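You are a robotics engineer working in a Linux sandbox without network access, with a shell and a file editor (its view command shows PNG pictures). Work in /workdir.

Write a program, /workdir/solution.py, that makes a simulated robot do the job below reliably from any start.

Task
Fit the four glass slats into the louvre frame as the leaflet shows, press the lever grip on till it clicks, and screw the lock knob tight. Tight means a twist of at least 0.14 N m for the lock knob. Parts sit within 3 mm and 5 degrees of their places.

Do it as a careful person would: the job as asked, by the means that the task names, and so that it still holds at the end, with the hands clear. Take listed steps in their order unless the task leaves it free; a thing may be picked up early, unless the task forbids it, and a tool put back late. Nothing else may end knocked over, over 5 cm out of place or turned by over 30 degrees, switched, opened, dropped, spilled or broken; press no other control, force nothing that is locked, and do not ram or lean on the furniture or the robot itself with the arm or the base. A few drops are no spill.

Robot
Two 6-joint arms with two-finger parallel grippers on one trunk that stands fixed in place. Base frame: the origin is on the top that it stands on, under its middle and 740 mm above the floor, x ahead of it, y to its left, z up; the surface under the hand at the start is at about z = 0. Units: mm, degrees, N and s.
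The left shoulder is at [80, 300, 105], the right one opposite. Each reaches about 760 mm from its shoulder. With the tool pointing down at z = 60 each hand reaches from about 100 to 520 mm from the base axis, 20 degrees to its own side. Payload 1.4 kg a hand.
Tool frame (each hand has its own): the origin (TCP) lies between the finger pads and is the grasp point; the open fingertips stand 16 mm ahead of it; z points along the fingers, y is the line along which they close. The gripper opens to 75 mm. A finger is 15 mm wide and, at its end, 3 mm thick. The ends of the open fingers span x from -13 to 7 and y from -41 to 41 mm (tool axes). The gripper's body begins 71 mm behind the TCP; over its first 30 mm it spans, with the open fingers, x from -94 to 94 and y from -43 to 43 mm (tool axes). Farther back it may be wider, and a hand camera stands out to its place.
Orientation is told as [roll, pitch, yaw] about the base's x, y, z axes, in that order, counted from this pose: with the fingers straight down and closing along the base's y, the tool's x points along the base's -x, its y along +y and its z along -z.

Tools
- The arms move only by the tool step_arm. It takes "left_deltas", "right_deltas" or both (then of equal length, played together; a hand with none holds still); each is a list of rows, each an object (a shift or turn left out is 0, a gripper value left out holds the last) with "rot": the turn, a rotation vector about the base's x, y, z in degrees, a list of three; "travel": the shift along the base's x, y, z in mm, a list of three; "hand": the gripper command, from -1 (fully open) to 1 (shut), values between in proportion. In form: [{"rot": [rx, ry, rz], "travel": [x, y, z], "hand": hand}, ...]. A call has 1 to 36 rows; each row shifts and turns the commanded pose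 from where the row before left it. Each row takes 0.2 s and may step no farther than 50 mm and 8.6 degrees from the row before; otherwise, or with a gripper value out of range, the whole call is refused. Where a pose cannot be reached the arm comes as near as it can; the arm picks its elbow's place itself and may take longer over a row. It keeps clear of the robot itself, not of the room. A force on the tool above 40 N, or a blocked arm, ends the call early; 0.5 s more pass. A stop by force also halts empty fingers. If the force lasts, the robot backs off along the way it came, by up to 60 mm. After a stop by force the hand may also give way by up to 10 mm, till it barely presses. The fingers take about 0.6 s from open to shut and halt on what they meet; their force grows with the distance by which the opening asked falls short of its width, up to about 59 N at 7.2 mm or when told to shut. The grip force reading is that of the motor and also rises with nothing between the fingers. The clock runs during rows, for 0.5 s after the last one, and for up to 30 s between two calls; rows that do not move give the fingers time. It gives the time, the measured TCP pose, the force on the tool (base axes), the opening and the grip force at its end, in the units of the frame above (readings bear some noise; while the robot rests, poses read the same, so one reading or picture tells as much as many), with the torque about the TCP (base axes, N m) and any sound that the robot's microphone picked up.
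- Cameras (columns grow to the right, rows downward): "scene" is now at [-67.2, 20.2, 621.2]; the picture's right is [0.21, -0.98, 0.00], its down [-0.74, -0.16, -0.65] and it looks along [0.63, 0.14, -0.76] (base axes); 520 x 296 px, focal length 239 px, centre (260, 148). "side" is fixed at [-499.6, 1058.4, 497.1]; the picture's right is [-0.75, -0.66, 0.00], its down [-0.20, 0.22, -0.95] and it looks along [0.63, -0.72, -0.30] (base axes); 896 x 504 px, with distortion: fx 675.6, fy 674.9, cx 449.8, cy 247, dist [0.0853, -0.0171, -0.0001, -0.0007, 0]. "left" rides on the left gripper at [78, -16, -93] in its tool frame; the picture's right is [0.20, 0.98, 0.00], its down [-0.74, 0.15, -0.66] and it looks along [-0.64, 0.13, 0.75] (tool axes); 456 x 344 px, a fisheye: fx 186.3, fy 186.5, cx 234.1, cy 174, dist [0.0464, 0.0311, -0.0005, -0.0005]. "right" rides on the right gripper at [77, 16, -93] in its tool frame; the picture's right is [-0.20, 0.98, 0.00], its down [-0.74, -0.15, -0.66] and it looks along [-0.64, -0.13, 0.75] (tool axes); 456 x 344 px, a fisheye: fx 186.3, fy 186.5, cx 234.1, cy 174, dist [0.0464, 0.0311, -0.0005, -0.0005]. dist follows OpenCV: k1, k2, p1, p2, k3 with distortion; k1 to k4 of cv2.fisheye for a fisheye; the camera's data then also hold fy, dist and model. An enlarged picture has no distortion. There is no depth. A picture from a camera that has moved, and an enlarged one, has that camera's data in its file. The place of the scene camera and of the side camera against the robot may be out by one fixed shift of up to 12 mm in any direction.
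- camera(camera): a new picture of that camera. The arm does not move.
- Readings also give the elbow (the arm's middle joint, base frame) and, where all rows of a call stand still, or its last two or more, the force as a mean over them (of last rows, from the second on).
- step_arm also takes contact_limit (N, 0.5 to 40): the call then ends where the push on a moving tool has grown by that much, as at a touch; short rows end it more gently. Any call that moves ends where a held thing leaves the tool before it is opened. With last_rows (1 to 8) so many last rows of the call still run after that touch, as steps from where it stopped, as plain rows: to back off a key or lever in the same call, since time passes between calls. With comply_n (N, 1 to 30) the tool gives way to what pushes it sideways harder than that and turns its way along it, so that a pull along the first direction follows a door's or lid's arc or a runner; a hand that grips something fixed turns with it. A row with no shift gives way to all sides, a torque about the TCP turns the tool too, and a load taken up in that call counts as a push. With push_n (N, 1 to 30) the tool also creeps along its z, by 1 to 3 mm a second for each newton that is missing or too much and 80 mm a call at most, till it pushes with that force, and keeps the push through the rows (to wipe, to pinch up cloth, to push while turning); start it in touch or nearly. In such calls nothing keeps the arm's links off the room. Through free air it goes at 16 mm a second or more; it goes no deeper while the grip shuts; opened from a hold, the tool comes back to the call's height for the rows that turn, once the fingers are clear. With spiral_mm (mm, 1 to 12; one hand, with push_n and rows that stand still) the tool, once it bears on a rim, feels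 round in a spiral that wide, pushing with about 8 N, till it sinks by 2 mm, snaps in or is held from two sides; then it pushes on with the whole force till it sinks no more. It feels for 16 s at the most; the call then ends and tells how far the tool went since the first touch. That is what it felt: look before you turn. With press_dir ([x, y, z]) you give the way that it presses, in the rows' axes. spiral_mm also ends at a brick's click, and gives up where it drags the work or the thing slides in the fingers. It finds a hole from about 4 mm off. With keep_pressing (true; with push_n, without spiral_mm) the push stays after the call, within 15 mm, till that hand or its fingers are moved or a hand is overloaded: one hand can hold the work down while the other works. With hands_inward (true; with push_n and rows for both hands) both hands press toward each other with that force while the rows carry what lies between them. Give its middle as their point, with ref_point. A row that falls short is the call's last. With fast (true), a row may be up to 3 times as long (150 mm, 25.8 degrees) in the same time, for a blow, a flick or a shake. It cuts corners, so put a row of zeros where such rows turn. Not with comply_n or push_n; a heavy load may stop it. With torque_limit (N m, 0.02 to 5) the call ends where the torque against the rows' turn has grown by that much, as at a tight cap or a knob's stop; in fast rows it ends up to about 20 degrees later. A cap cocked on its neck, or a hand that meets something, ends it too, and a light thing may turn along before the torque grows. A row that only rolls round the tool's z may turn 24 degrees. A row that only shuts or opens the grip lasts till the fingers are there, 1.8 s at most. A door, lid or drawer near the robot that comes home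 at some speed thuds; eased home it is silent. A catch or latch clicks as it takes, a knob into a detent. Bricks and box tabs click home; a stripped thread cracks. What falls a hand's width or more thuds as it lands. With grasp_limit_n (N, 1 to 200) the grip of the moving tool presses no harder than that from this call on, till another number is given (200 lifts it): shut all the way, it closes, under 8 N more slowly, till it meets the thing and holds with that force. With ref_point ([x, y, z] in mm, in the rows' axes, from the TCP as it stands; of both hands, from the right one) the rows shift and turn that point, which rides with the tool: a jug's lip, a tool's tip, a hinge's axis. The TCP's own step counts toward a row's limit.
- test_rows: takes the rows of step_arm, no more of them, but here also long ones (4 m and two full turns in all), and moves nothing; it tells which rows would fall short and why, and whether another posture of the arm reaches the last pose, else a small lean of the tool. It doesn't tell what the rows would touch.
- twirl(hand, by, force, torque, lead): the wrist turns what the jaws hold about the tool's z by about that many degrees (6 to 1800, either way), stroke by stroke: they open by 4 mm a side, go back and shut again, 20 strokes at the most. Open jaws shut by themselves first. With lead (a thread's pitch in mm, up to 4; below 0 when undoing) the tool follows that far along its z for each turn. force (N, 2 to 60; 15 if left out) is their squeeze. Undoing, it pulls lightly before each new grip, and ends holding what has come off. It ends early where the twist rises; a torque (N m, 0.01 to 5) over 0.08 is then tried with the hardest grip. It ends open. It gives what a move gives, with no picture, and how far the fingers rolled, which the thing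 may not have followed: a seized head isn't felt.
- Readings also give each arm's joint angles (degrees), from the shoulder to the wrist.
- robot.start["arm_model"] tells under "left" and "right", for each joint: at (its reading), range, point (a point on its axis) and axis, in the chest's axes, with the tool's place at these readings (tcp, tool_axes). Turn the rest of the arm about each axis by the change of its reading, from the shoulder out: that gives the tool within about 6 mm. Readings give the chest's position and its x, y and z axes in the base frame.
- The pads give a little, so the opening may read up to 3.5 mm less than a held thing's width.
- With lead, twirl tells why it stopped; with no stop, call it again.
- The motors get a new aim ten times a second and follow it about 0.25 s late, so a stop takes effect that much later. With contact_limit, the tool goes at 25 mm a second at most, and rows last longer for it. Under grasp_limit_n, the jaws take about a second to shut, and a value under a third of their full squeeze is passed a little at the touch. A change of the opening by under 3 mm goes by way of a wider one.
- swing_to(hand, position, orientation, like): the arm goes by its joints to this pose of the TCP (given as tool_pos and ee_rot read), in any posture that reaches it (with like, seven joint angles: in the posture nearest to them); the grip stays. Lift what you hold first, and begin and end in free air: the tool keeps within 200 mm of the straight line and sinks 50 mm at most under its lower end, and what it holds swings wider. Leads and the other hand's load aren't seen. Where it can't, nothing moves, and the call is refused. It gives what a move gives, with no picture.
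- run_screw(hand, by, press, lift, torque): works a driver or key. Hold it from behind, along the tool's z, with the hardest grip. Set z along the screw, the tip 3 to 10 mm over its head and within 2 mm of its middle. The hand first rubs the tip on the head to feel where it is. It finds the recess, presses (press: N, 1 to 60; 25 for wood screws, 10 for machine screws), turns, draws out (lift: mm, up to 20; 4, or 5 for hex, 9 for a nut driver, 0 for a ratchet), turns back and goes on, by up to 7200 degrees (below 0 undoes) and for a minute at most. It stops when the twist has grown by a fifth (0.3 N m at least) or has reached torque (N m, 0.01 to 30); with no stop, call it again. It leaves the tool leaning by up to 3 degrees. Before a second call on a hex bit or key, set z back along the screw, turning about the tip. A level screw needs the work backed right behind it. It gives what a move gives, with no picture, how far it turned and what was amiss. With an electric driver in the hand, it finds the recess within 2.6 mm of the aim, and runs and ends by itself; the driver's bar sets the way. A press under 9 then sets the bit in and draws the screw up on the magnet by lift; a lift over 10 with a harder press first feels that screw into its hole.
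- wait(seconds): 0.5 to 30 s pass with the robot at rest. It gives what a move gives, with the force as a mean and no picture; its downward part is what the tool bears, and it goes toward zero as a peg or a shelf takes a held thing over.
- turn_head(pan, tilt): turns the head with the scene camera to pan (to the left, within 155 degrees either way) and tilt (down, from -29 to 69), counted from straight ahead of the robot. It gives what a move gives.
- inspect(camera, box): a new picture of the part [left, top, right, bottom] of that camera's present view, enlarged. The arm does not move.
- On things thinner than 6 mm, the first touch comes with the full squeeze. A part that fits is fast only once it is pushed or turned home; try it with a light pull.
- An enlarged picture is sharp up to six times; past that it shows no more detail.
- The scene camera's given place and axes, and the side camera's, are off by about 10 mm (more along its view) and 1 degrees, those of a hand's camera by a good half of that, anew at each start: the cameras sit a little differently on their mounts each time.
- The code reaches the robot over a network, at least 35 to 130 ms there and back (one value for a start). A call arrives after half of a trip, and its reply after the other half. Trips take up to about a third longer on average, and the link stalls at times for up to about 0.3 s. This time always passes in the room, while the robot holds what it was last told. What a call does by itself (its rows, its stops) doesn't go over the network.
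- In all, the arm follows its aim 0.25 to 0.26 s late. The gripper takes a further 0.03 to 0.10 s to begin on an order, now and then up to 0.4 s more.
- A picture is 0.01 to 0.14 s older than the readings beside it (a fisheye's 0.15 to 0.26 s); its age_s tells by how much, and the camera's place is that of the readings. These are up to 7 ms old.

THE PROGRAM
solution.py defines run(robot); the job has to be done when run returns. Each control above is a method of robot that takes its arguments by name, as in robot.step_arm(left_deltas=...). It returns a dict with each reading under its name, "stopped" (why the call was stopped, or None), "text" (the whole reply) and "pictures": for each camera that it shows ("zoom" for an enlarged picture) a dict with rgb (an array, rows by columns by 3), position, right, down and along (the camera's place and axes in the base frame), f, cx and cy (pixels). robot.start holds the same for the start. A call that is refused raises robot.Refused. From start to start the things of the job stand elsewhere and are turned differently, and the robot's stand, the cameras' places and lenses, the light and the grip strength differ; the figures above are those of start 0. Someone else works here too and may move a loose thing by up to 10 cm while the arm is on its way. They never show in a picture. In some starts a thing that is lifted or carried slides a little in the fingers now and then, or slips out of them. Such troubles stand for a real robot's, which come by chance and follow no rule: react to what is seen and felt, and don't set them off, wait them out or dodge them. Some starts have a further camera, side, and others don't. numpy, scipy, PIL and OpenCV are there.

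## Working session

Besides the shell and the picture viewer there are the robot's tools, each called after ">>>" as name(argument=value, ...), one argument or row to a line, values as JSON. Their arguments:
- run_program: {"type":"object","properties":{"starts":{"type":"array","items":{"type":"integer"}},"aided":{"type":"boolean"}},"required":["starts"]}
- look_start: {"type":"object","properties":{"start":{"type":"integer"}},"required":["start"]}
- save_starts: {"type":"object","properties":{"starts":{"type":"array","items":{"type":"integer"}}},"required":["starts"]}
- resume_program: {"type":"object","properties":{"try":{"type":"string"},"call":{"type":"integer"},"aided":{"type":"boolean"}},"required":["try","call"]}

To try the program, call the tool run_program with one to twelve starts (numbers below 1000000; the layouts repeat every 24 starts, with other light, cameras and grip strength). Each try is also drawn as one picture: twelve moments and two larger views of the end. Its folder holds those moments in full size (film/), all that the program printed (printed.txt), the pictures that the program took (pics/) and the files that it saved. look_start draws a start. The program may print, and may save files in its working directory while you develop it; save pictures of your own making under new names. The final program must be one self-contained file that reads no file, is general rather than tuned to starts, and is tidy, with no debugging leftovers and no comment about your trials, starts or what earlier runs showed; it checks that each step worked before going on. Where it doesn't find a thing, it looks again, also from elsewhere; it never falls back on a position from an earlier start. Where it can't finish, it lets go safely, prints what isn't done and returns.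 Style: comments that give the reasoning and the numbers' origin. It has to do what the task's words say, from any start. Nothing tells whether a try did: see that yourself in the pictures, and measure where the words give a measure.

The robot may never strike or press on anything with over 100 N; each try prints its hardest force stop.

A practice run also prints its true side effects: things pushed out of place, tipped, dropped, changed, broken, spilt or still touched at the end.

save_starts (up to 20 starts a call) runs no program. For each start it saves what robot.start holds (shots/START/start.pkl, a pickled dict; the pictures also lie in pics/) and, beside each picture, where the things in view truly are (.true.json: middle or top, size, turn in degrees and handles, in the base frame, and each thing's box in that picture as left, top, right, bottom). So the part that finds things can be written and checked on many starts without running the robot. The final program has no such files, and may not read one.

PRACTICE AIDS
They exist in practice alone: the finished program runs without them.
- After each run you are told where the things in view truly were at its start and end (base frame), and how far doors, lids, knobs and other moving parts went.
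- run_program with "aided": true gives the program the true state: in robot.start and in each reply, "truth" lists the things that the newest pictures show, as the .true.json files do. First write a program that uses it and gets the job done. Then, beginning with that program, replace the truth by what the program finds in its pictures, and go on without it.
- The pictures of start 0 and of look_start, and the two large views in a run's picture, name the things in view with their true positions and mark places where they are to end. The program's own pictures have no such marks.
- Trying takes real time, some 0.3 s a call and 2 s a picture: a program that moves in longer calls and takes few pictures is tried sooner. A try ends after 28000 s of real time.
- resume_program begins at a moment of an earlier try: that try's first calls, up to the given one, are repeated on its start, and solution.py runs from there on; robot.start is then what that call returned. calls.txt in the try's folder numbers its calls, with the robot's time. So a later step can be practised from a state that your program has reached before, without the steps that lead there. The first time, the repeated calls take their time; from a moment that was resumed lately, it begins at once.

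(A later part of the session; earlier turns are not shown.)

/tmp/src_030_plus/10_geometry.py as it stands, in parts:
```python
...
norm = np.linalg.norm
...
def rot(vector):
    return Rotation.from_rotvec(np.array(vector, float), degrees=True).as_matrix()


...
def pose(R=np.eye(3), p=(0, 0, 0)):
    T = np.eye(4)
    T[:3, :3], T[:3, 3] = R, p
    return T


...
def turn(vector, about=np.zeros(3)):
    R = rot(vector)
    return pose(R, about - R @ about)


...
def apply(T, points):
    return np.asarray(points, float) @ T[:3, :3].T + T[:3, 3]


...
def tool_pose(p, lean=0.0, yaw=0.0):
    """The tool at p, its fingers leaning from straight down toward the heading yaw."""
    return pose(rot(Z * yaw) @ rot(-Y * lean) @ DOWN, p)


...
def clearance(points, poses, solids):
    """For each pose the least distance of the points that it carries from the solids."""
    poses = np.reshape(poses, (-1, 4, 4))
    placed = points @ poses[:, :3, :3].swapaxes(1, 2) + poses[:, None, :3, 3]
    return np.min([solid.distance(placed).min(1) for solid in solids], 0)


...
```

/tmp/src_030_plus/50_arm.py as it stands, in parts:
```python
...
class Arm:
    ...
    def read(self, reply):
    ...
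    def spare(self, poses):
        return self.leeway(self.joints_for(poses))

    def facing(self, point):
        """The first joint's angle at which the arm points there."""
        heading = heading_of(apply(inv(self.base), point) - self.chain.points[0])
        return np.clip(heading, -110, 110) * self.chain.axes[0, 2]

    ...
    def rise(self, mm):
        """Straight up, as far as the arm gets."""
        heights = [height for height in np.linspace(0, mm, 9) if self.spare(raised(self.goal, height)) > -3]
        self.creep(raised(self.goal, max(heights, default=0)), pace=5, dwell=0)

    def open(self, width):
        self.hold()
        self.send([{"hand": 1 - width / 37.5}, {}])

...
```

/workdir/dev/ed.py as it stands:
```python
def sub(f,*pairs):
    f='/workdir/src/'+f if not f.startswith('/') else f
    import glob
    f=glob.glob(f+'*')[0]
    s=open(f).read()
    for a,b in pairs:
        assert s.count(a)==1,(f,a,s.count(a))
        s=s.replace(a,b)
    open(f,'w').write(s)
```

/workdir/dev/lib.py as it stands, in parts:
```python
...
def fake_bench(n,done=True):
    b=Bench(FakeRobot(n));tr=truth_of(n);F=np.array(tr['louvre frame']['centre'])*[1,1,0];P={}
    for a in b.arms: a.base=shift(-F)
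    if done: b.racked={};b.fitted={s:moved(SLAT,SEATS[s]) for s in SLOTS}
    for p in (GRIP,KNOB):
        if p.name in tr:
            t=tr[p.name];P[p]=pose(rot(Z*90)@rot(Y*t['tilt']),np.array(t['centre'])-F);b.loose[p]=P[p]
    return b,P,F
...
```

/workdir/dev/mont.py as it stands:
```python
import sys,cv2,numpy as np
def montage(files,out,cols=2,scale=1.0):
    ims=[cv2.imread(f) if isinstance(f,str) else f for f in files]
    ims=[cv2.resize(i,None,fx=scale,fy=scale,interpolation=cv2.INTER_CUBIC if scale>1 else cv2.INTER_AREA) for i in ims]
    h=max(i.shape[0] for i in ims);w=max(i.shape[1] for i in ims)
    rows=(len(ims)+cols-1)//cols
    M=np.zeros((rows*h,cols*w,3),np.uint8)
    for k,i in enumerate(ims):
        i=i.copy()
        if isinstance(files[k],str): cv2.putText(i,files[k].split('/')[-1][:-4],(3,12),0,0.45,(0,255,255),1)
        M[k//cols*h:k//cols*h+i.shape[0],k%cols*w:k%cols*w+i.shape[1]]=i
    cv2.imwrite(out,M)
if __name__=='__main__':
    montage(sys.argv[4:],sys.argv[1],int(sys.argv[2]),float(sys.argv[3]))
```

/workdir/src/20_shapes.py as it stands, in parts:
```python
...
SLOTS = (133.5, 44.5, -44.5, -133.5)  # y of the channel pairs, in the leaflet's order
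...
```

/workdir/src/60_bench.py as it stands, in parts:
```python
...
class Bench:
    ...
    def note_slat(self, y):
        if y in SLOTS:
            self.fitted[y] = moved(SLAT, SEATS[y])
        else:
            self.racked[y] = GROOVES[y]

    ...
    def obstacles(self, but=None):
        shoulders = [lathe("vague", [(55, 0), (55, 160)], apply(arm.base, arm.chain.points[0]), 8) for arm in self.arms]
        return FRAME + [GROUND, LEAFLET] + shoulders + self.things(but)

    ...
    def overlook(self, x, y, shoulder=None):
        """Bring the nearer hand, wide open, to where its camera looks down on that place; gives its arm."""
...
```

```bash
cd /workdir && cat src/80_finding.py src/82_fetching.py
```

```text
# ---------------------------------------------------------------- finding grip and knob

def floor_under(point):
    on_board = BOARD_X[0] < point[0] < BOARD_X[1] and BOARD_Y[0] < point[1] < BOARD_Y[1]
    return BOARD_TOP if on_board else 0.0


def in_own_axes(T, cover):
    """A covariance of steps along and about the frame axes, as one for nudge()."""
    R = np.kron(np.eye(2), T[:3, :3])
    return R.T @ cover @ R


def stands_out(part, view, scenery, step):
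    """At every step-th pixel: how much it looks like the part (about 1) and not like wood (0).

    Also gives how far off the wood is there; NaN where something else is in the way.
    """
    grid = np.mgrid[0:view.size[1]:step, 0:view.size[0]:step][::-1].transpose(1, 2, 0)
    index, distance = first_hit(scenery, view.at[:3, 3], view.rays(grid.reshape(-1, 2)) @ view.at[:3, :3].T)
    material = np.array([solid.material for solid in scenery] + ["room"])[index].reshape(grid.shape[:2])
    colours = np.log(cv2.GaussianBlur(view.rgb, (0, 0), 0.4 * step)[::step, ::step] + 10)
    contrast = np.full_like(colours, np.nan)
    for wood in ("board", "table"):
        there = (material == wood) & view.shows(grid)
        if there.any():
            contrast[there] = colours[there] - np.median(colours[there], 0)
    r, g, b = np.moveaxis(contrast, -1, 0)
    # The grip is darker and greyer than wood, whose shadows are darker but redder.
    # Brass has far less blue than wood, or else it glares.
    likeness = (b - 2 * r) / 1.2 if part is GRIP else (g - b + np.maximum(g, 0)) / 0.6
    return np.clip(likeness, 0, 1.1), distance.reshape(grid.shape[:2]) + 0 * r


def spots_like(part, view, scenery):
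    """Points where the wide picture shows a patch of about the part's colour and size, the likeliest first."""
    likeness, distance = stands_out(part, view, scenery, 2)
    count, labels, _, middles = cv2.connectedComponentsWithStats((likeness > 0.65).astype(np.uint8))
    spots = []
    for label in range(1, count):
        patch = labels == label
        far = np.median(distance[patch])
        size = patch.sum() * (2 * far / view.f[0]) ** 2 / (4 * part.radius * part.half)
        if 0.12 < size < 5:
            ray = view.at[:3, :3] @ view.rays(2 * middles[label])
            point = view.at[:3, 3] + ray * (far + 12 / ray[2])  # its middle is about 12 mm over the wood
            spots.append((likeness[patch].mean() - 0.15 * abs(np.log(size)), point))
    return [point for _, point in sorted(spots, key=lambda spot: -spot[0])[:3]]


def resting_guesses(part, view, scenery, near):
    """Poses at rest whose shadow picture covers the part's patch in a close-up, the best first."""
    step = 2
    likeness = stands_out(part, view, scenery, step)[0]
    # Wood in the hand's shadow lessens the contrast, so it is scaled to the strongest 2 % of the picture.
    strongest = max(np.percentile(np.nan_to_num(likeness), 98), 0.55)
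    likeness = np.nan_to_num(likeness / strongest - 0.54).astype(np.float32)
    eye, guesses = view.at[:3, 3], []
    for tilt, floor in itertools.product(part.tilts, (0.0, BOARD_TOP)):
        for heading in range(0, 360, 10) if tilt % 180 else (0,):
            R = rot(Z * heading) @ rot(Y * tilt)
            drop = floor + part.height(R) - eye[2]
            T = pose(R, eye + (near - eye) * drop / (near - eye)[2])
            outlines = [view.pixels(apply(T, corners)) / step for corners in part.corners]
            corner = np.vstack(outlines).min(0).round() - 1
            size = np.minimum(np.vstack(outlines).max(0) - corner + 3, len(likeness)).astype(int)
            shadow = np.zeros(size[::-1], np.float32)
            for outline in outlines:
                cv2.fillConvexPoly(shadow, cv2.convexHull(((outline - corner) * 16).astype(np.int32)), 1, shift=4)
            _, cover, _, place = cv2.minMaxLoc(cv2.matchTemplate(likeness, shadow, cv2.TM_CCORR))
            ray = view.at[:3, :3] @ view.rays(view.pixels(T[:3, 3]) + step * (place - corner))
            T = pose(R, eye + ray * drop / ray[2])
            if cover > 0.12 * shadow.sum() and floor_under(T[:3, 3]) == floor:
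                guesses.append((cover, (tilt, floor), T))
    guesses.sort(key=lambda guess: -guess[0])
    distinct = []
    for cover, kind, T in guesses:
        if cover > 0.7 * guesses[0][0] and all(k != kind or angle(T[:3, 2], U[:3, 2]) > 120 for k, U in distinct):
            distinct.append((kind, T))
    return [T for _, T in distinct]


def see_resting(part, view, scenery, near):
    """The part's pose from a close-up, or None."""
    fits = []
    for guess in resting_guesses(part, view, scenery, near):
        # Standing it is plumb. Lying it has any heading, and it may lean on the board's edge.
        turns = (0.5, 0.5, 0.1) if abs(guess[2, 2]) > 0.99 else (6, 6, 6) if part is KNOB else (2, 2, 5)
        prior = in_own_axes(guess, spread((1.5, 1.5, 0.4), turns))
        fits.append(Fit([view], part.looks, guess, prior, scenery, 3))
        log("rest", part.name, guess[:3, 3], guess[:3, 2], "->", fits[-1].T[:3, 3], fits[-1].T[:3, 2], fits[-1].support, fits[-1].count)  # DBG
    fits = [fit for fit in fits if fit.support > 0.62 and fit.count > 25]
    if not fits:
        return None
    T = max(fits, key=lambda fit: fit.count * (3 - 2 / fit.support)).T  # a miss weighs as two matches
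    tilt = angle(T[:3, 2], Z)
    if not 10 < tilt < 170:
        return pose(rot(Y * 180 * (tilt > 90)), T[:3, 3])
    return pose(rot(Z * heading_of(T[:3, 2])) @ rot(Y * tilt), T[:3, 3])


def look_for(bench, arm, part, view):
    """Update the part's pose: from a close-up where it was last seen, or else where the wide view suggests."""
    scenery = bench.scenery(arm, part)
    last = [bench.loose.pop(part)[:3, 3]] if part in bench.loose else []
    for point in last + spots_like(part, view, scenery):
        T = see_resting(part, arm.close_up(point, 42), scenery, point)
        if T is not None:
            log("seen", part.name, T[:3, 3], angle(T[:3, 2], Z), true_of(part.name))  # DBG
            bench.loose[part] = T
            return True
    return False


def survey(bench, wanted):
    """Look over the bench till that part is found: first beside the frame, where such parts are laid out."""
    stations = [(-20, 380, -10), (-20, 250, -32), (20, 290, 12), (-120, 450, -25), (0, 100, -15), (-200, 420, -32),
                (0, -80, -15), (-170, 0, -32), (0, -280, -15), (-170, -280, -32), (0, -450, -15)]
    for x, y, shoulder in stations:
        arm = bench.overlook(x, y, shoulder)
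        view = bench.look(arm)
        for part in (GRIP, KNOB):
            if part not in bench.fitted and part not in bench.loose:
                look_for(bench, arm, part, view)
        # The other part may be in the hand's way, so it is sought too, but only close by.
        other = KNOB if wanted is GRIP else GRIP
        if wanted in bench.loose and (other in {**bench.loose, **bench.fitted} or (x, y, shoulder) in stations[2:]):
            return
    raise Trouble(f"the {wanted.name} is not in sight")


# ---------------------------------------------------------------- fetching grip and knob

PINCH = shift(Z * 10)  # where a part's axis crosses the pads, in tool axes: 6 mm from their tips
# How the tool may lean against the part's axis at the post. The arm doesn't get high enough for the
# grip without some lean; the knob is turned about the tool's own axis.
WORKING_LEANS = {GRIP: (20, 30, 10, 45, 55, 60), KNOB: (0,)}
GRASP_HEIGHT = 3  # the middle of the knob's lobes, and near the grip's centre of gravity
# Held near its top, a part can be set down with more lean; the other heights serve in tight places.
SHIFTING_HEIGHTS = {GRIP: (11, 0, 17, -14), KNOB: (3, 6, 9, -1)}


def opening_for(part, at=np.eye(4), grasp=np.eye(4)):
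    """Less for a part that lies: it can't topple, and the fingers have little choice of sides."""
    return part.span(grasp[:3, 1]) + (16 if abs(at[2, 2]) > 0.9 else 9)


def grasps_round(lean, height=GRASP_HEIGHT):
    """Tool poses in a part's axes, from all headings."""
    return np.array([tool_pose(Z * height, lean, yaw) @ inv(PINCH) for yaw in range(0, 360, 10)])


def grasps_by_the_ends():
    return np.array([turn(Z * yaw) @ turn(X * side) @ inv(PINCH) for yaw in range(0, 360, 10) for side in (90, -90)])


def easiest(arm, opening, poses, rise, obstacles):
    """The index of the tool pose that leaves most room, there and that much higher; None if none does."""
    level = np.flatnonzero((abs(poses[:, 2, 1]) < 0.2) & (poses[:, 2, 2] < -0.3))  # the fingers close about level
    if not len(level):
        return None
    poses = np.array([poses[level], raised(poses[level], rise)])
    q = arm.joints_for(poses).reshape(2, -1, 6)
    spare = arm.leeway(q).min(0)
    usable = np.flatnonzero(spare > 0)
    if not len(usable):
        return None
    hull, poses = arm.hull(opening), poses[:, usable]
    floor = ("board", "table") if floor_under(apply(poses[0, 0], PINCH[:3, 3])) else ("table",)
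    # The fingers may brush the floor and come close to the board's edge; the rest of the hand keeps away.
    room = np.min([clearance(hull, poses, [s for s in obstacles if s.material not in ("board", "table")]) - 4,
                   clearance(hull, poses, [s for s in obstacles if s.material not in floor]) - 1,
                   clearance(hull[hull[:, 2] < -20], poses, obstacles) - 8], 0).reshape(2, -1).min(0)
    strain = abs(q[0, usable, 4] - 90) / 10 + abs(q[0, usable, 5]) / 20
    comfort = np.where(room > 0, np.minimum(room, 12) + np.minimum(spare[usable], 8) - strain, -np.inf)
    return level[usable[comfort.argmax()]] if room.max() > 0 else None


def plan_grasp(bench, arm, part, T, grasps, rise=HOVER):
    """The best of the grasps for the part at T, lifted so that the fingertips clear the floor; or None."""
    poses = T @ grasps
    lowest = (poses[:, 2, :3] @ np.transpose(FINGER_ENDS)).min(1) + poses[:, 2, 3]
    poses[:, 2, 3] += np.clip(floor_under(T[:3, 3]) + 2.5 - lowest, 0, 5)
    posts = FRAME[-4:]  # a part's own post is inside it
    obstacles = [solid for solid in bench.obstacles(part) if solid not in posts]
    index = easiest(arm, opening_for(part, T, grasps[0]), poses, rise, obstacles)
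    return None if index is None else inv(T) @ poses[index]


def plan_post(bench, arm, part, lean):
    """The grasp from the best heading at the post."""
    return plan_grasp(bench, arm, part, part.seat, grasps_round(lean), rise=part.post_length + 12)


def plan_rest(bench, arm, part, grasp, tilt):
    """A free place on the table to set the part down at that tilt, for a better grasp; or None."""
    shoulder = apply(arm.base, arm.chain.points[0])[:2]
    # Beside the board, the frame stays in the camera's view. The arm is at its best 280 mm out.
    spots = [np.array([x, BOARD_Y[1] + gap]) for x in range(-130, 111, 30) for gap in (50, 90)]
    spots = [s for s in spots if all(norm(s - T[:2, 3]) > 80 for p, T in bench.loose.items() if p is not part)]
    spots.sort(key=lambda s: abs(norm(s - shoulder) - 280) + s[1])
    R, spin = rot(Y * tilt), turn(-Z * heading_of(grasp[:3, 2]))  # it is tilted so that the hand leans less
    for spot in spots[:5]:
        rests = np.array([pose(rot(Z * yaw) @ R, [*spot, part.height(R)]) for yaw in range(0, 360, 10)])
        if tilt > 20:  # it has to be turned further, so the next grasp should gain 30 degrees
            either = grasps_round(tilt - 30)[0], turn(Z * 180) @ grasps_round(30 - tilt)[0]
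            rests = rests[np.any([arm.spare(raised(rests @ after, HOVER)) > 0 for after in either], 0)]
        index = easiest(arm, opening_for(part), rests @ spin @ grasp, HOVER, bench.obstacles(part))
        if index is not None:
            return rests[index] @ spin


def plan_part(bench, part):
    """The arm, the grasp, and the pose to set the part down in; that is None if it can go to its post."""
    T = bench.loose[part]
    for arm, lean in itertools.product(bench.arms, WORKING_LEANS[part]):
        grasp = plan_grasp(bench, arm, part, T, grasps_round(lean))
        if grasp is not None and plan_post(bench, arm, part, lean) is not None:
            return arm, grasp, None
    # It lies, or stands in a tight place, and has to be shifted first. Along a wall only its ends are free.
    leans = sorted(range(-175, 181, 5), key=abs)
    families = [{lean: grasps_round(lean, height) for lean in leans} for height in SHIFTING_HEIGHTS[part]]
    for family in families + [{90: grasps_by_the_ends()}]:
        plans = [(arm, lean, plan_grasp(bench, arm, part, T, family[lean])) for arm in bench.arms for lean in family]
        # Let go at up to 12 degrees, a part rights itself: the grip topples only at 25, the knob at 35.
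        # A knob that is upside down has to go by its side, onto which it falls from under 120 degrees.
        for tilt, (arm, lean, grasp) in itertools.product(sorted(part.tilts + (6, 12, 100, 110)), plans):
            if grasp is not None and abs(abs(lean) - tilt) <= 60:
                rest = plan_rest(bench, arm, part, grasp, tilt)
                if rest is not None:
                    return arm, grasp, rest
    raise Trouble(f"no hand gets at the {part.name}")


def see_near(bench, arm, part, guess, covers):
    """The pose of a part that is about at the guess, or None. covers: ever wider priors, in tool axes."""
    view, scenery = arm.close_up(guess[:3, 3], 34), bench.scenery(arm, part)
    best, found = 0.62, None
    for cover in covers:
        fit = Fit([view], part.looks, guess, in_own_axes(inv(arm.tool) @ guess, cover), scenery, 3)
        log("near", part.name, fit.T[:3, 3], step_between(guess, fit.T), fit.support, fit.count, np.sqrt(np.diag(fit.doubt)), true_of(part.name))  # DBG
        if fit.support > best and fit.count > 20:
            best, found = fit.support + 0.04, fit.T  # a later, wilder try has to be clearly better
        if best > 0.88:
            break
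    # Its spin about its own axis does not show, so it keeps that of the guess.
    return None if found is None else pose(rot(least_turn(guess[:3, 2], found[:3, 2])) @ guess[:3, :3], found[:3, 3])


def see_held_part(bench, arm, part):
    """Look at the frame and at the part in the fingers, and note how it is held."""
    if abs(arm.width - part.span(arm.held[1, :3])) > 4:
        raise Trouble(f"the fingers do not hold the {part.name} as planned")
    bench.look(arm)
    T = see_near(bench, arm, part, arm.tool @ arm.held,
                 [spread((slide, 0.4, slide), (1, swing, 1)) for slide, swing in ((1, 2), (4, 8), (7, 20))])
    if T is None:
        raise Trouble(f"the {part.name} is not seen in the fingers")
    arm.held = inv(arm.tool) @ T


def reach_for(bench, part):
    """Bring the open fingers round the part, following it if it has moved. Gives the plan."""
    for _ in range(6):
        if part not in bench.loose:
            survey(bench, part)
        planned, (arm, grasp, rest) = bench.loose[part], plan_part(bench, part)
        log("plan", part.name, arm.side, angle(-grasp[:3, 2], Z), arm.joints_for(planned @ grasp)[0], None if rest is None else (rest[:3, 3], angle(rest[:3, 2], Z)))  # DBG
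        bench.ready(arm)
        arm.open(opening_for(part, planned))
        arm.travel(raised(planned @ grasp, HOVER), bench.obstacles())
        arm.settle(raised(planned @ grasp, HOVER), within=2)
        # This is the last look: lower down, the frame or the hand's shadow may hide the part.
        if look_for(bench, arm, part, bench.look(arm)):
            T = bench.loose[part]
            if norm(T[:3, 3] - planned[:3, 3]) < 9 and angle(T[:3, 2], planned[:3, 2]) < 12:
                arm.creep(raised(T @ grasp, HOVER - 10), pace=4, dwell=2)
                arm.settle(T @ grasp, within=1.2)
                return arm, grasp, rest
    raise Trouble(f"the fingers don't get round the {part.name}")


def set_down(bench, arm, part, rest):
    arm.travel(raised(rest, HOVER) @ inv(arm.held), bench.obstacles())
    arm.settle(raised(rest, 12) @ inv(arm.held), within=1.5)
    with contextlib.suppress(Trouble):  # it can be set down unseen too
        see_held_part(bench, arm, part)
    arm.creep(raised(rest, -1) @ inv(arm.held))
    release(arm, arm.width + 17, 30)
    bench.loose[part] = rest
    look_for(bench, arm, part, bench.look(arm))


def fetch(bench, part):
    """Get the part into a grasp in which it can go on its post; gives the arm."""
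    for _ in range(5):
        arm, grasp, rest = reach_for(bench, part)
        arm.shut()
        log("width", arm.width, arm.reply[arm.side + "_grip_force"])  # DBG
        bench.source = bench.loose.pop(part)
        middle = apply(inv(arm.tool), bench.source[:3, 3])
        arm.hold(part.body, pose(grasp[:3, :3].T, middle * [1, 0, 1]))  # the pads square it and centre it
        arm.rise(HOVER)
        see_held_part(bench, arm, part)
        if rest is None:
            return arm
        set_down(bench, arm, part, rest)
    raise Trouble(f"the {part.name} can't be stood upright")


def line_up(bench, arm, part):
    """Hold the part 4 mm over its post. Gives its seat as turned to suit the arm."""
    lean = angle(arm.held[:3, 2], -Z)
    grasp = plan_post(bench, arm, part, min(WORKING_LEANS[part], key=lambda planned: abs(planned - lean)))
    if grasp is None:
        raise Trouble(f"the hand does not get the {part.name} to its post in this grasp")
    spin = rotvec((grasp @ arm.held)[:3, :3])
    seat = part.seat @ turn(Z * np.copysign(norm(spin), spin[2]))
    arm.travel(raised(seat, part.post_length + 14) @ inv(arm.held), bench.obstacles())
    for height in (10, 4, 4, 4, 4):
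        above = raised(seat, part.post_length + height)
        arm.settle(above @ inv(arm.held), within=0.6 if height == 4 else 3)
        see_held_part(bench, arm, part)
        off = apply(inv(above) @ arm.tool @ arm.held, -Z * part.half)
        log("off", off[:2], step_between(above, arm.tool @ arm.held))  # DBG
        if height == 4 and norm(off[:2]) < 0.8:
            break
    return seat
```

```bash
cd /workdir && dev/g 036_start172 'fallen\|scoop\|TROUBLE\|width\|^1[6-9][0-9].* slat ' 60 150 | tail -52
```

```text
150 scooping [(array([32., -205., 61.]), 17, -90.0)]
151 scooping [(array([32., -205., 61.]), 16, -90.0)]
152 scooping [(array([32., -205., 61.]), 17, -90.0)]
153 scooping [(array([32., -206., 61.]), 16, -90.0)]
154 scooping [(array([32., -207., 61.]), 15, -90.0)]
155 width 4.7 49.80
157 TROUBLE fit_slat Trouble('the left arm has no clear way')
160 slat [0.3 -0.3 -0.2 0.0 0.1 -0.2] 0.9 113 0.9 [0.4 -251.9 93.9] ERR [0.4 -1. 1. ]
165 slat [0.2 -0.8 -0.1 0.0 0.1 -0.5] 0.8 107 0.9 [0.3 -249.6 89.7] ERR [0.4 -2.7 0.7]
165 slat [0.7 -0.9 -1.9 -0.3 1.4 -0.6] 0.8 106 0.8 [0.8 -249.7 87.9] ERR [0.9 -2.7 -1. ]
165 slat [0.6 -0.8 -1.4 -0.1 1.0 -0.6] 0.8 104 0.9 [0.7 -249.7 88.5 ] ERR [0.8 -2.7 -0.5]
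165 slat [0.1 -0.9 -0. 0.1 0.0 -0.5] 0.8 105 0.9 [0.2 -249.7 89.9] ERR [0.3 -2.7 0.9]
165 slat [1.0 -0.8 -19.4 0.0 0.1 -0.6] 0.8 63 0.8 [1.2 -249.5 70.4] ERR [1.2 -2.6 -18.6]
165 slat [1.2 -0.9 -4.0 -0.6 3.1 -0.7] 0.8 106 0.8 [1.4 -249.7 85.8] ERR [1.4 -2.8 -3.1]
165 slat [4.8 -0.1 -2.4 1.1 -3.7 -0.8] 0.8 85 0.9 [5. -249.0 87.5 ] ERR [5. -2. -1.5]
165 slat [-1.8 -1.3 -7.1 -1.1 4.7 -0.4] 0.9 106 0.8 [-1.7 -250.1 82.8] ERR [-1.7 -3.1 -6.2]
169 slat [3.0 -0.4 3.0 0.4 -1.5 -0.7] 0.9 113 0.7 [2.7 -250.3 92.1] ERR [2.8 -2.4 -2.8]
174 slat [0.7 -1.5 -0.0 -0.1 0.1 -1.0] 0.8 99 0.6 [0.3 -252.6 89.3] ERR [2.3 -4.6 -3.6]
174 slat [1.4 -1.4 0.5 -0.0 -0.1 -1.1] 0.8 101 0.6 [0.9 -252.6 89.9] ERR [3. -4.6 -3. ]
174 slat [2.1 -1.3 2.0 0.1 -1. -1.2] 0.8 99 0.6 [1.7 -252.4 91.4] ERR [3.7 -4.5 -1.6]
174 slat [4.9 -0.8 0.3 0.9 -3.8 -1.3] 0.8 96 0.6 [4.4 -251.9 89.7] ERR [6.5 -3.9 -3.3]
174 slat [4.0 -1.0 -7.4 0.3 -1.5 -1.3] 0.7 77 0.6 [3.5 -252.1 81.9 ] ERR [5.6 -4.1 -11.1]
174 slat [0.7 -1.6 -2.2 -0.5 1.7 -1.1] 0.8 100 0.6 [0.2 -252.7 87.1] ERR [2.3 -4.8 -5.8]
174 slat [6.9 -0.4 1.9 1.5 -5.3 -1.4] 0.8 81 0.6 [6.4 -251.6 91.3] ERR [8.4 -3.6 -1.7]
174 slat [1.1 -1.6 -4.9 -1.0 3.9 -1.2 ] 0.7 93 0.5 [0.6 -252.7 84.4] ERR [2.6 -4.7 -8.5]
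174 slat [7.6 -0.2 0.6 1.9 -7.8 -1.5 ] 0.7 77 0.6 [7.1 -251.4 90.0] ERR [9.1 -3.4 -2.9]
177 slat [-0.5 0.7 -0.5 0.0 0.2 0.5] 0.6 84 0.6 [-1.9 -249.1 88.6] ERR [2. -4.1 -4.4]
177 slat [0.1 -2.5 -3.9 -0.9 3. -1.5] 0.7 95 0.4 [-1.2 -252.4 85.2] ERR [2.7 -7.5 -7.8]
177 slat [0.2 -2.5 -3.9 -0.9 3.0 -1.5] 0.7 95 0.4 [-1.2 -252.4 85.1] ERR [2.8 -7.5 -7.8]
177 slat [5.0 -1.6 4.5 0.6 -2.1 -1.9] 0.8 99 0.5 [3.7 -251.5 93.6] ERR [7.7 -6.5 0.7]
177 slat [3.9 -1.8 -21.4 -0.1 0.0 -1.8] 0.7 63 0.5 [2.4 -251.7 67.6] ERR [6.4 -6.8 -25.3]
177 slat [0.2 -2.5 -4.5 -1.0 3.5 -1.6] 0.8 95 0.4 [-1.1 -252.4 84.5] ERR [2.8 -7.5 -8.4]
177 slat [4.6 -1.7 5.1 0.8 -2.6 -1.9 ] 0.8 98 0.5 [3.2 -251.6 94.2] ERR [7.2 -6.6 1.2]
177 slat [0.4 -2.6 -7. -1.6 5.5 -1.6] 0.7 87 0.4 [-1.0 -252.5 82.1] ERR [2.9 -7.6 -10.9]
177 slat [9.2 -0.7 0.0 2.2 -7.3 -2.1] 0.8 78 0.5 [7.8 -250.6 89.0] ERR [11.8 -5.7 -3.9]
180 slat [0.8 -1.4 -0.1 -0.2 0.3 -1.0] 0.9 83 0.5 [0.9 -252.2 80.0] ERR [2.9 -5.3 -4.9]
180 slat [5.9 -0.5 7.3 1.0 -3.7 -1.4] 0.8 89 0.5 [5.9 -251.4 87.6] ERR [8. -4.4 2.6]
180 slat [0.8 -1.5 -1.6 -0.5 1.4 -1.0] 0.9 84 0.6 [0.9 -252.3 78.5] ERR [2.9 -5.4 -6.4]
183 slat [0.1 -2.7 -1.7 -0.4 1.3 -1.7] 0.7 93 0.4 [-0.7 -252.3 92.9] ERR [3.3 -8.3 -8.1]
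183 slat [5.1 -2.0 3.2 0.3 -1.0 -2.2] 0.8 102 0.4 [4.3 -251.6 97.8] ERR [8.3 -7.6 -3.2]
183 slat [0.3 -2.9 -3.5 -0.8 2.8 -1.8] 0.7 94 0.4 [-0.5 -252.5 91.1] ERR [3.5 -8.5 -9.9]
183 slat [5.3 -2.0 3.5 0.4 -1.2 -2.2] 0.8 97 0.4 [4.4 -251.5 98.1] ERR [8.5 -7.6 -2.8]
183 slat [4.3 -2.1 -21.3 -0.3 0.8 -2.1] 0.7 65 0.4 [3.2 -251.7 73.2] ERR [7.2 -7.7 -27.8]
183 slat [5.4 -2.0 1.9 0.0 0.0 -2.2] 0.7 96 0.4 [4.6 -251.5 96.5 ] ERR [8.6 -7.6 -4.5]
183 slat [6.9 -1.6 -2.2 1.4 -4.1 -2.2] 0.7 92 0.4 [6.0 -251.1 92.2] ERR [10. -7.1 -8.7]
183 slat [-2.3 -3.5 -10.2 -2.4 7.7 -1.7] 0.7 89 0.4 [-3.2 -253.1 84.4] ERR [0.7 -9.1 -16.6]
183 slat [9.3 -0.9 8.2 2.7 -8.4 -2.3] 0.7 80 0.5 [8.5 -250.5 102.8] ERR [12.6 -6.5 1.8]
183 TROUBLE recover Trouble('the slat is not seen in the fingers')
186 slat [0.1 -2.2 -1.2 -0.3 1. -1.3] 0.7 97 0.5 [0.6 -254.1 95.6] ERR [3.6 -7.2 -7.4]
186 slat [0.2 -2.3 -2.4 -0.5 1.9 -1.4] 0.7 94 0.4 [0.7 -254.2 94.4] ERR [3.7 -7.3 -8.6]
186 slat [0.2 -2.3 -2.2 -0.5 1.8 -1.4] 0.7 95 0.4 [0.7 -254.2 94.6] ERR [3.8 -7.3 -8.4]
186 slat [6.1 -1.3 5.5 0.8 -2.4 -2. ] 0.8 99 0.5 [6.6 -253.2 102.4] ERR [9.7 -6.3 -0.6]
```

```bash
cd /workdir && python3 - <<'EOF'
import sys; sys.path.insert(0,'dev')
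from ed import sub
sub('60',('''    def overlook(self, x, y, shoulder=None):
        """Bring the nearer hand, wide open, to where its camera looks down on that place; gives its arm."""
        reaches = [norm(apply(arm.base, arm.chain.points[0])[:2] - [x, y]) for arm in self.arms]
        arm = self.arms[np.argmin(reaches)]
        if shoulder is None:  # upright, the camera sees best 230 mm out; each degree adds 4.4 mm
            shoulder = np.clip((min(reaches) - 230) / 4.4, -30, 30)
''','''    def overlook(self, x, y, shoulder=None, swing=0):
        """Bring a hand, wide open, to where its camera looks down on that place; gives its arm."""
        reach = {arm: norm(apply(arm.base, arm.chain.points[0])[:2] - [x, y]) for arm in self.arms}
        # An arm that has its bearings is worth a longer reach: a fallen slat may hide the frame from the other.
        arm = min(reach, key=lambda arm: reach[arm] - 250 * arm.calibrated)
        if shoulder is None:  # upright, the camera sees best 230 mm out; each degree adds 4.4 mm
            shoulder = np.clip((reach[arm] - 230) / 4.4, -30, 30)
'''),
('np.array([arm.facing([x, y, 0]), shoulder,','np.array([arm.facing([x, y, 0]) + swing, shoulder,'))
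sub('75',('''        for aside in (100, 0, -100):
            arm = bench.overlook(0, y + aside)
''','''        for swing in (12, 0, -12):
            arm = bench.overlook(0, y, swing=swing)
'''),
('''    arm.rise(30)
''','''    arm.rise(80)  # clear of the frame's rails
'''))
EOF
cat > /tmp/flat.py <<'EOF'
exec(open('/workdir/dev/lib.py').read())
import re
cases={183:((17,-256),13,3),178:((3,-248),7,3),181:((16,-284),33,3),174:((9,-258),13,3)}
for n,((x,y),yaw,k) in cases.items():
    b,P,F=fake_bench(n%24,False); b.racked={}; b.loose={}
    for s in SLOTS[:k]: b.note_slat(s)
    T=pose(rot(Z*yaw)@rot(X*90),[x,y,36.5])
    print(n,F)
    obs=b.obstacles()
    for arm in b.arms:
      hull=arm.hull(40)
      for pitch in (25,35,45,55):
        out=[]
        for roll in (90,-90):
            G=tool_pose([x-95+0,-271.5,55],90-pitch,0)@turn(Z*roll)
            out.append((round(float(arm.spare([G])[0])),round(float(clearance(hull,G,obs)[0]))))
        print('  short',arm.side,pitch,out)
EOF
python3 /tmp/flat.py
```

```text
183 [365. 190.   0.]
  short left 25 [(13, -1), (-40, -1)]
  short left 35 [(23, -1), (-43, -1)]
  short left 45 [(33, 0), (-43, 0)]
  short left 55 [(30, 2), (-43, 2)]
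  short right 25 [(-22, -1), (15, -1)]
  short right 35 [(-26, -1), (24, -1)]
  short right 45 [(-26, 0), (29, 0)]
  short right 55 [(-25, 2), (35, 2)]
178 [365. 290.   0.]
  short left 25 [(13, -1), (-36, -1)]
  short left 35 [(23, -1), (-39, -1)]
  short left 45 [(33, 0), (-38, 0)]
  short left 55 [(42, 3), (-37, 3)]
  short right 25 [(-40, -1), (13, -1)]
  short right 35 [(-42, -1), (23, -1)]
  short right 45 [(-42, 0), (33, 0)]
  short right 55 [(-40, 3), (38, 3)]
181 [365. 140.   0.]
  short left 25 [(12, -1), (-43, -1)]
  short left 35 [(22, -1), (-46, -1)]
  short left 45 [(26, 0), (-46, 0)]
  short left 55 [(18, 2), (-46, 2)]
  short right 25 [(-13, -1), (6, -1)]
  short right 35 [(-16, -1), (12, -1)]
  short right 45 [(-17, 0), (18, 0)]
  short right 55 [(-16, 2), (25, 2)]
174 [315. 140.   0.]
  short left 25 [(11, -1), (-62, -1)]
  short left 35 [(21, -1), (-60, -1)]
  short left 45 [(20, 0), (-57, 0)]
  short left 55 [(15, 2), (-55, 2)]
  short right 25 [(-49, -1), (4, -1)]
  short right 35 [(-43, -1), (5, -1)]
  short right 45 [(-38, 0), (7, 0)]
  short right 55 [(-32, 2), (11, 2)]
```

```bash
cd /workdir && cp -r src /tmp/src_036_plus && sed -n 1,184p src/10_geometry.py | sed -n 1,112p; grep -n "def wireframe" -A8 src/10_geometry.py; for s in 178 181 183 174; do dev/g 036_start$s 'DROP\|TROUBLE\|fallen' 12 110; done
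```

```text
"""Assemble the louvre vent: four glass slats, the lever grip and the lock knob.

The arms' readings are some millimetres and degrees off, so every fine move is
steered by the hand camera. Each thing is modelled as a few convex solids whose
outlines are fitted to the edges in a picture. The frame's outline tells where
the camera is, the fingers' where the tool is, and a part's how it lies or is
held. Units: mm, degrees, N.

Unless said otherwise, poses are in "frame axes": the origin lies on the table
under the middle of the louvre frame, x runs along the slats away from the lever,
y to the left of that and z up.
"""
import contextlib
import itertools

import cv2
import numpy as np
from scipy.ndimage import gaussian_filter1d
from scipy.spatial import ConvexHull
from scipy.spatial.transform import Rotation


class Trouble(Exception):
    """A step did not work out; the text says what was seen or felt."""


class Shortfall(Trouble):
    """The robot went only as far as it could without meeting itself."""


# ---------------------------------------------------------------- geometry

X, Y, Z = np.eye(3)
DOWN = np.diag([-1.0, 1.0, -1.0])  # the tool's axes at roll = pitch = yaw = 0
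norm = np.linalg.norm


def unit(v):
    return v / (norm(v, axis=-1, keepdims=True) + 1e-12)


def rot(vector):
    return Rotation.from_rotvec(np.array(vector, float), degrees=True).as_matrix()


def rotvec(R):
    return Rotation.from_matrix(R).as_rotvec(degrees=True)


def angle(a, b):
    return np.degrees(np.arccos(np.clip(unit(a) @ unit(b), -1, 1)))


def heading_of(v):
    return np.degrees(np.arctan2(v[1], v[0]))


def pose(R=np.eye(3), p=(0, 0, 0)):
    T = np.eye(4)
    T[:3, :3], T[:3, 3] = R, p
    return T


def shift(p):
    return pose(p=p)


def raised(T, mm):
    return shift(Z * mm) @ T


def turn(vector, about=np.zeros(3)):
    R = rot(vector)
    return pose(R, about - R @ about)


def inv(T):
    return pose(T[:3, :3].T, -T[:3, :3].T @ T[:3, 3])


def apply(T, points):
    return np.asarray(points, float) @ T[:3, :3].T + T[:3, 3]


def nudge(T, step):
    """T shifted by step[:3] and turned by step[3:], in its own axes."""
    return T @ pose(rot(step[3:]), step[:3])


def step_between(A, B):
    D = inv(A) @ B
    return np.r_[D[:3, 3], rotvec(D[:3, :3])]


def least_turn(a, b):
    """The rotation vector that takes direction a to direction b."""
    return unit(np.cross(a, b)) * angle(a, b)


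def tool_pose(p, lean=0.0, yaw=0.0):
    """The tool at p, its fingers leaning from straight down toward the heading yaw."""
    return pose(rot(Z * yaw) @ rot(-Y * lean) @ DOWN, p)


def spread(mm, degrees):
    """The covariance of the six steps of nudge(), from their standard deviations."""
    return np.diag(np.r_[np.broadcast_to(mm, 3), np.broadcast_to(degrees, 3)] ** 2.0)


class Solid:
    """A convex body: its face planes, and its edges with the two faces that meet at each."""

164:def wireframe(solids, spacing=12):
165-    """Points along all edges, to test for clearance."""
166-    points = [np.linspace(a, b, int(norm(b - a) / spacing) + 2) for solid in solids for a, b in solid.edges]
167-    points = np.vstack(points)
168-    return points[np.unique((points / 4).round(), axis=0, return_index=True)[1]]
169-
170-
171-def clearance(points, poses, solids):
172-    """For each pose the least distance of the points that it carries from the solids."""
54 DROP 1 48.1 [-12.6 -267.6 172.7]
54 TROUBLE fit_slat Trouble('dropped on purpose')
83 fallen -250 1708.4 [1.2 -247.8 38.5] [2.8 -247.7 36.9 ] [0. 0.0 1. ] 1.0 260 ERR [-0.2 0.2 -0.1]
129 fallen -250 1672.4 [1.9 -247.9 38.2] [2.6 -248.3 37.0] [-0. -0.0 -1. ] 0.9 255 ERR [-0.3 -0.3 0. ]
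171 fallen -250 1664.0 [2.5 -247.8 37.8] [2.2 -248.5 37.4] [0. 0.0 1. ] 0.9 248 ERR [-0.7 -0.6 0.4]
171 TROUBLE fit_slat Trouble('no slat is in the rack, or lies where it can be picked up')
189 fallen -250 1703.0 [2.7 -247.9 37.9] [2.6 -248.4 37.1] [0.0 0.0 1. ] 0.9 252 ERR [-0.3 -0.4 0.2]
189 TROUBLE fit_slat Trouble('no slat is in the rack, or lies where it can be picked up')
229 fallen -250 1685.4 [2.2 -247.8 37.8] [2.3 -248.1 37.0] [0. 0.0 1. ] 0.9 259 ERR [-0.7 -0.1 0. ]
229 TROUBLE fit_slat Trouble('no slat is in the rack, or lies where it can be picked up')
247 fallen -250 1722.1 [1.8 -247.7 37.5] [2.4 -248.0 37.1] [-0.0 -0.0 -1. ] 0.9 263 ERR [-0.6 -0.1 0.2]
247 TROUBLE fit_slat Trouble('no slat is in the rack, or lies where it can be picked up')
134 DROP 3 82.3 [-0.7 -295.6 183.8]
134 TROUBLE fit_slat Trouble('dropped on purpose')
146 fallen -250 1423.1 [16.9 -283.7 39.2] [17. -284.1 36.0] [0.0 0. 1. ] 0.9 221 ERR [1. -0.1 -1. ]
146 TROUBLE fit_slat Trouble('no slat is in the rack, or lies where it can be picked up')
173 fallen -250 1419.9 [15.6 -283.6 39.1] [16.0 -283.7 36.2 ] [0. 0.0 1. ] 0.9 226 ERR [0.1 0.3 -0.8]
173 TROUBLE fit_slat Trouble('no slat is in the rack, or lies where it can be picked up')
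185 fallen -250 1478.1 [14.5 -283.9 38.5] [16.2 -283.9 36.1] [-0. 0.0 1. ] 0.9 230 ERR [0.2 0.1 -0.9]
185 TROUBLE fit_slat Trouble('no slat is in the rack, or lies where it can be picked up')
212 fallen -250 1426.1 [13.6 -283.3 38.7] [15.8 -283.5 35.8] [-0.0 0.0 1. ] 0.9 218 ERR [-0.1 0.4 -1.1]
212 TROUBLE fit_slat Trouble('no slat is in the rack, or lies where it can be picked up')
224 fallen -250 1444.4 [14.6 -284.0 38.3] [16.5 -283.8 35.9] [-0. -0. -1.] 0.9 231 ERR [0.5 0.1 -1.1]
224 TROUBLE fit_slat Trouble('no slat is in the rack, or lies where it can be picked up')
145 DROP 3 221.7 [-24.8 -177.4 245.2]
145 TROUBLE fit_slat Trouble('dropped on purpose')
163 fallen -250 1531.5 [16.9 -256.8 39.0] [16.6 -256.5 36.5] [-0. 0. 1.] 1.0 265 ERR [-0.3 -0.5 -0.5]
180 TROUBLE fit_slat Trouble('the fingers have not shut on the slat')
220 fallen -250 1511.4 [15.4 -252.4 38.6] [16.2 -252.7 36.4] [-0. -0.0 -1. ] 1.0 265 ERR [-0.7 -0.7 -0.5]
220 TROUBLE fit_slat Trouble('no slat is in the rack, or lies where it can be picked up')
238 fallen -250 1531.4 [16.7 -252.6 38.9] [16.6 -252.6 36.4] [-0. -0. -1.] 0.9 267 ERR [-0.4 -0.7 -0.6]
238 TROUBLE fit_slat Trouble('no slat is in the rack, or lies where it can be picked up')
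278 fallen -250 1527.8 [16.8 -252.9 39.0] [16.5 -252.9 36.4] [-0. 0. 1.] 1.0 263 ERR [-0.4 -0.9 -0.5]
278 TROUBLE fit_slat Trouble('no slat is in the rack, or lies where it can be picked up')
296 fallen -250 1519.1 [16.8 -252.7 38.2] [16.8 -252.7 36.3] [0. 0. 1.] 0.9 262 ERR [-0.1 -0.8 -0.6]
296 TROUBLE fit_slat Trouble('no slat is in the rack, or lies where it can be picked up')
28 DROP 0 111.1 [20.1 -168.9 204.5]
28 TROUBLE fit_slat Trouble('dropped on purpose')
57 fallen -250 755.5 [27.5 -204.1 57.7] [25.7 -204.8 57.9] [0. 0.9 -0.3 ] 0.9 176 ERR [-0.3 0.2 -3. ]
102 fallen -250 779.1 [25.7 -203.9 58.9] [24.9 -204.1 58.6] [0. 0.9 -0.2] 0.9 248 ERR [-1.1 0.9 -2.4]
123 TROUBLE fit_slat Trouble('the left arm stopped in row 9 (left hand): the held thing left the tool; the com
138 fallen -250 1214.3 [9.4 -257.7 40.1] [9.8 -257.7 36.4] [0.0 0.0 1. ] 1.0 201 ERR [0.8 0.3 -0.6]
138 TROUBLE fit_slat Trouble('no arm reaches both the slat and its channels')
165 fallen -250 1205.6 [7.2 -257.1 40. ] [9.1 -257.5 37.0] [0. 0.0 1. ] 0.9 198 ERR [0.1 0.5 0. ]
165 TROUBLE fit_slat Trouble('no arm reaches both the slat and its channels')
177 fallen -250 1200.0 [8.8 -257.5 39.8] [9.8 -257.6 36.4] [-0.0 -0.0 -1. ] 0.9 197 ERR [0.8 0.4 -0.5]
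177 TROUBLE fit_slat Trouble('no arm reaches both the slat and its channels')
204 fallen -250 1202.3 [8.2 -258.1 41.0] [9.3 -257.6 37.1] [0.0 0.0 1. ] 0.9 197 ERR [0.3 0.3 0.2]
```

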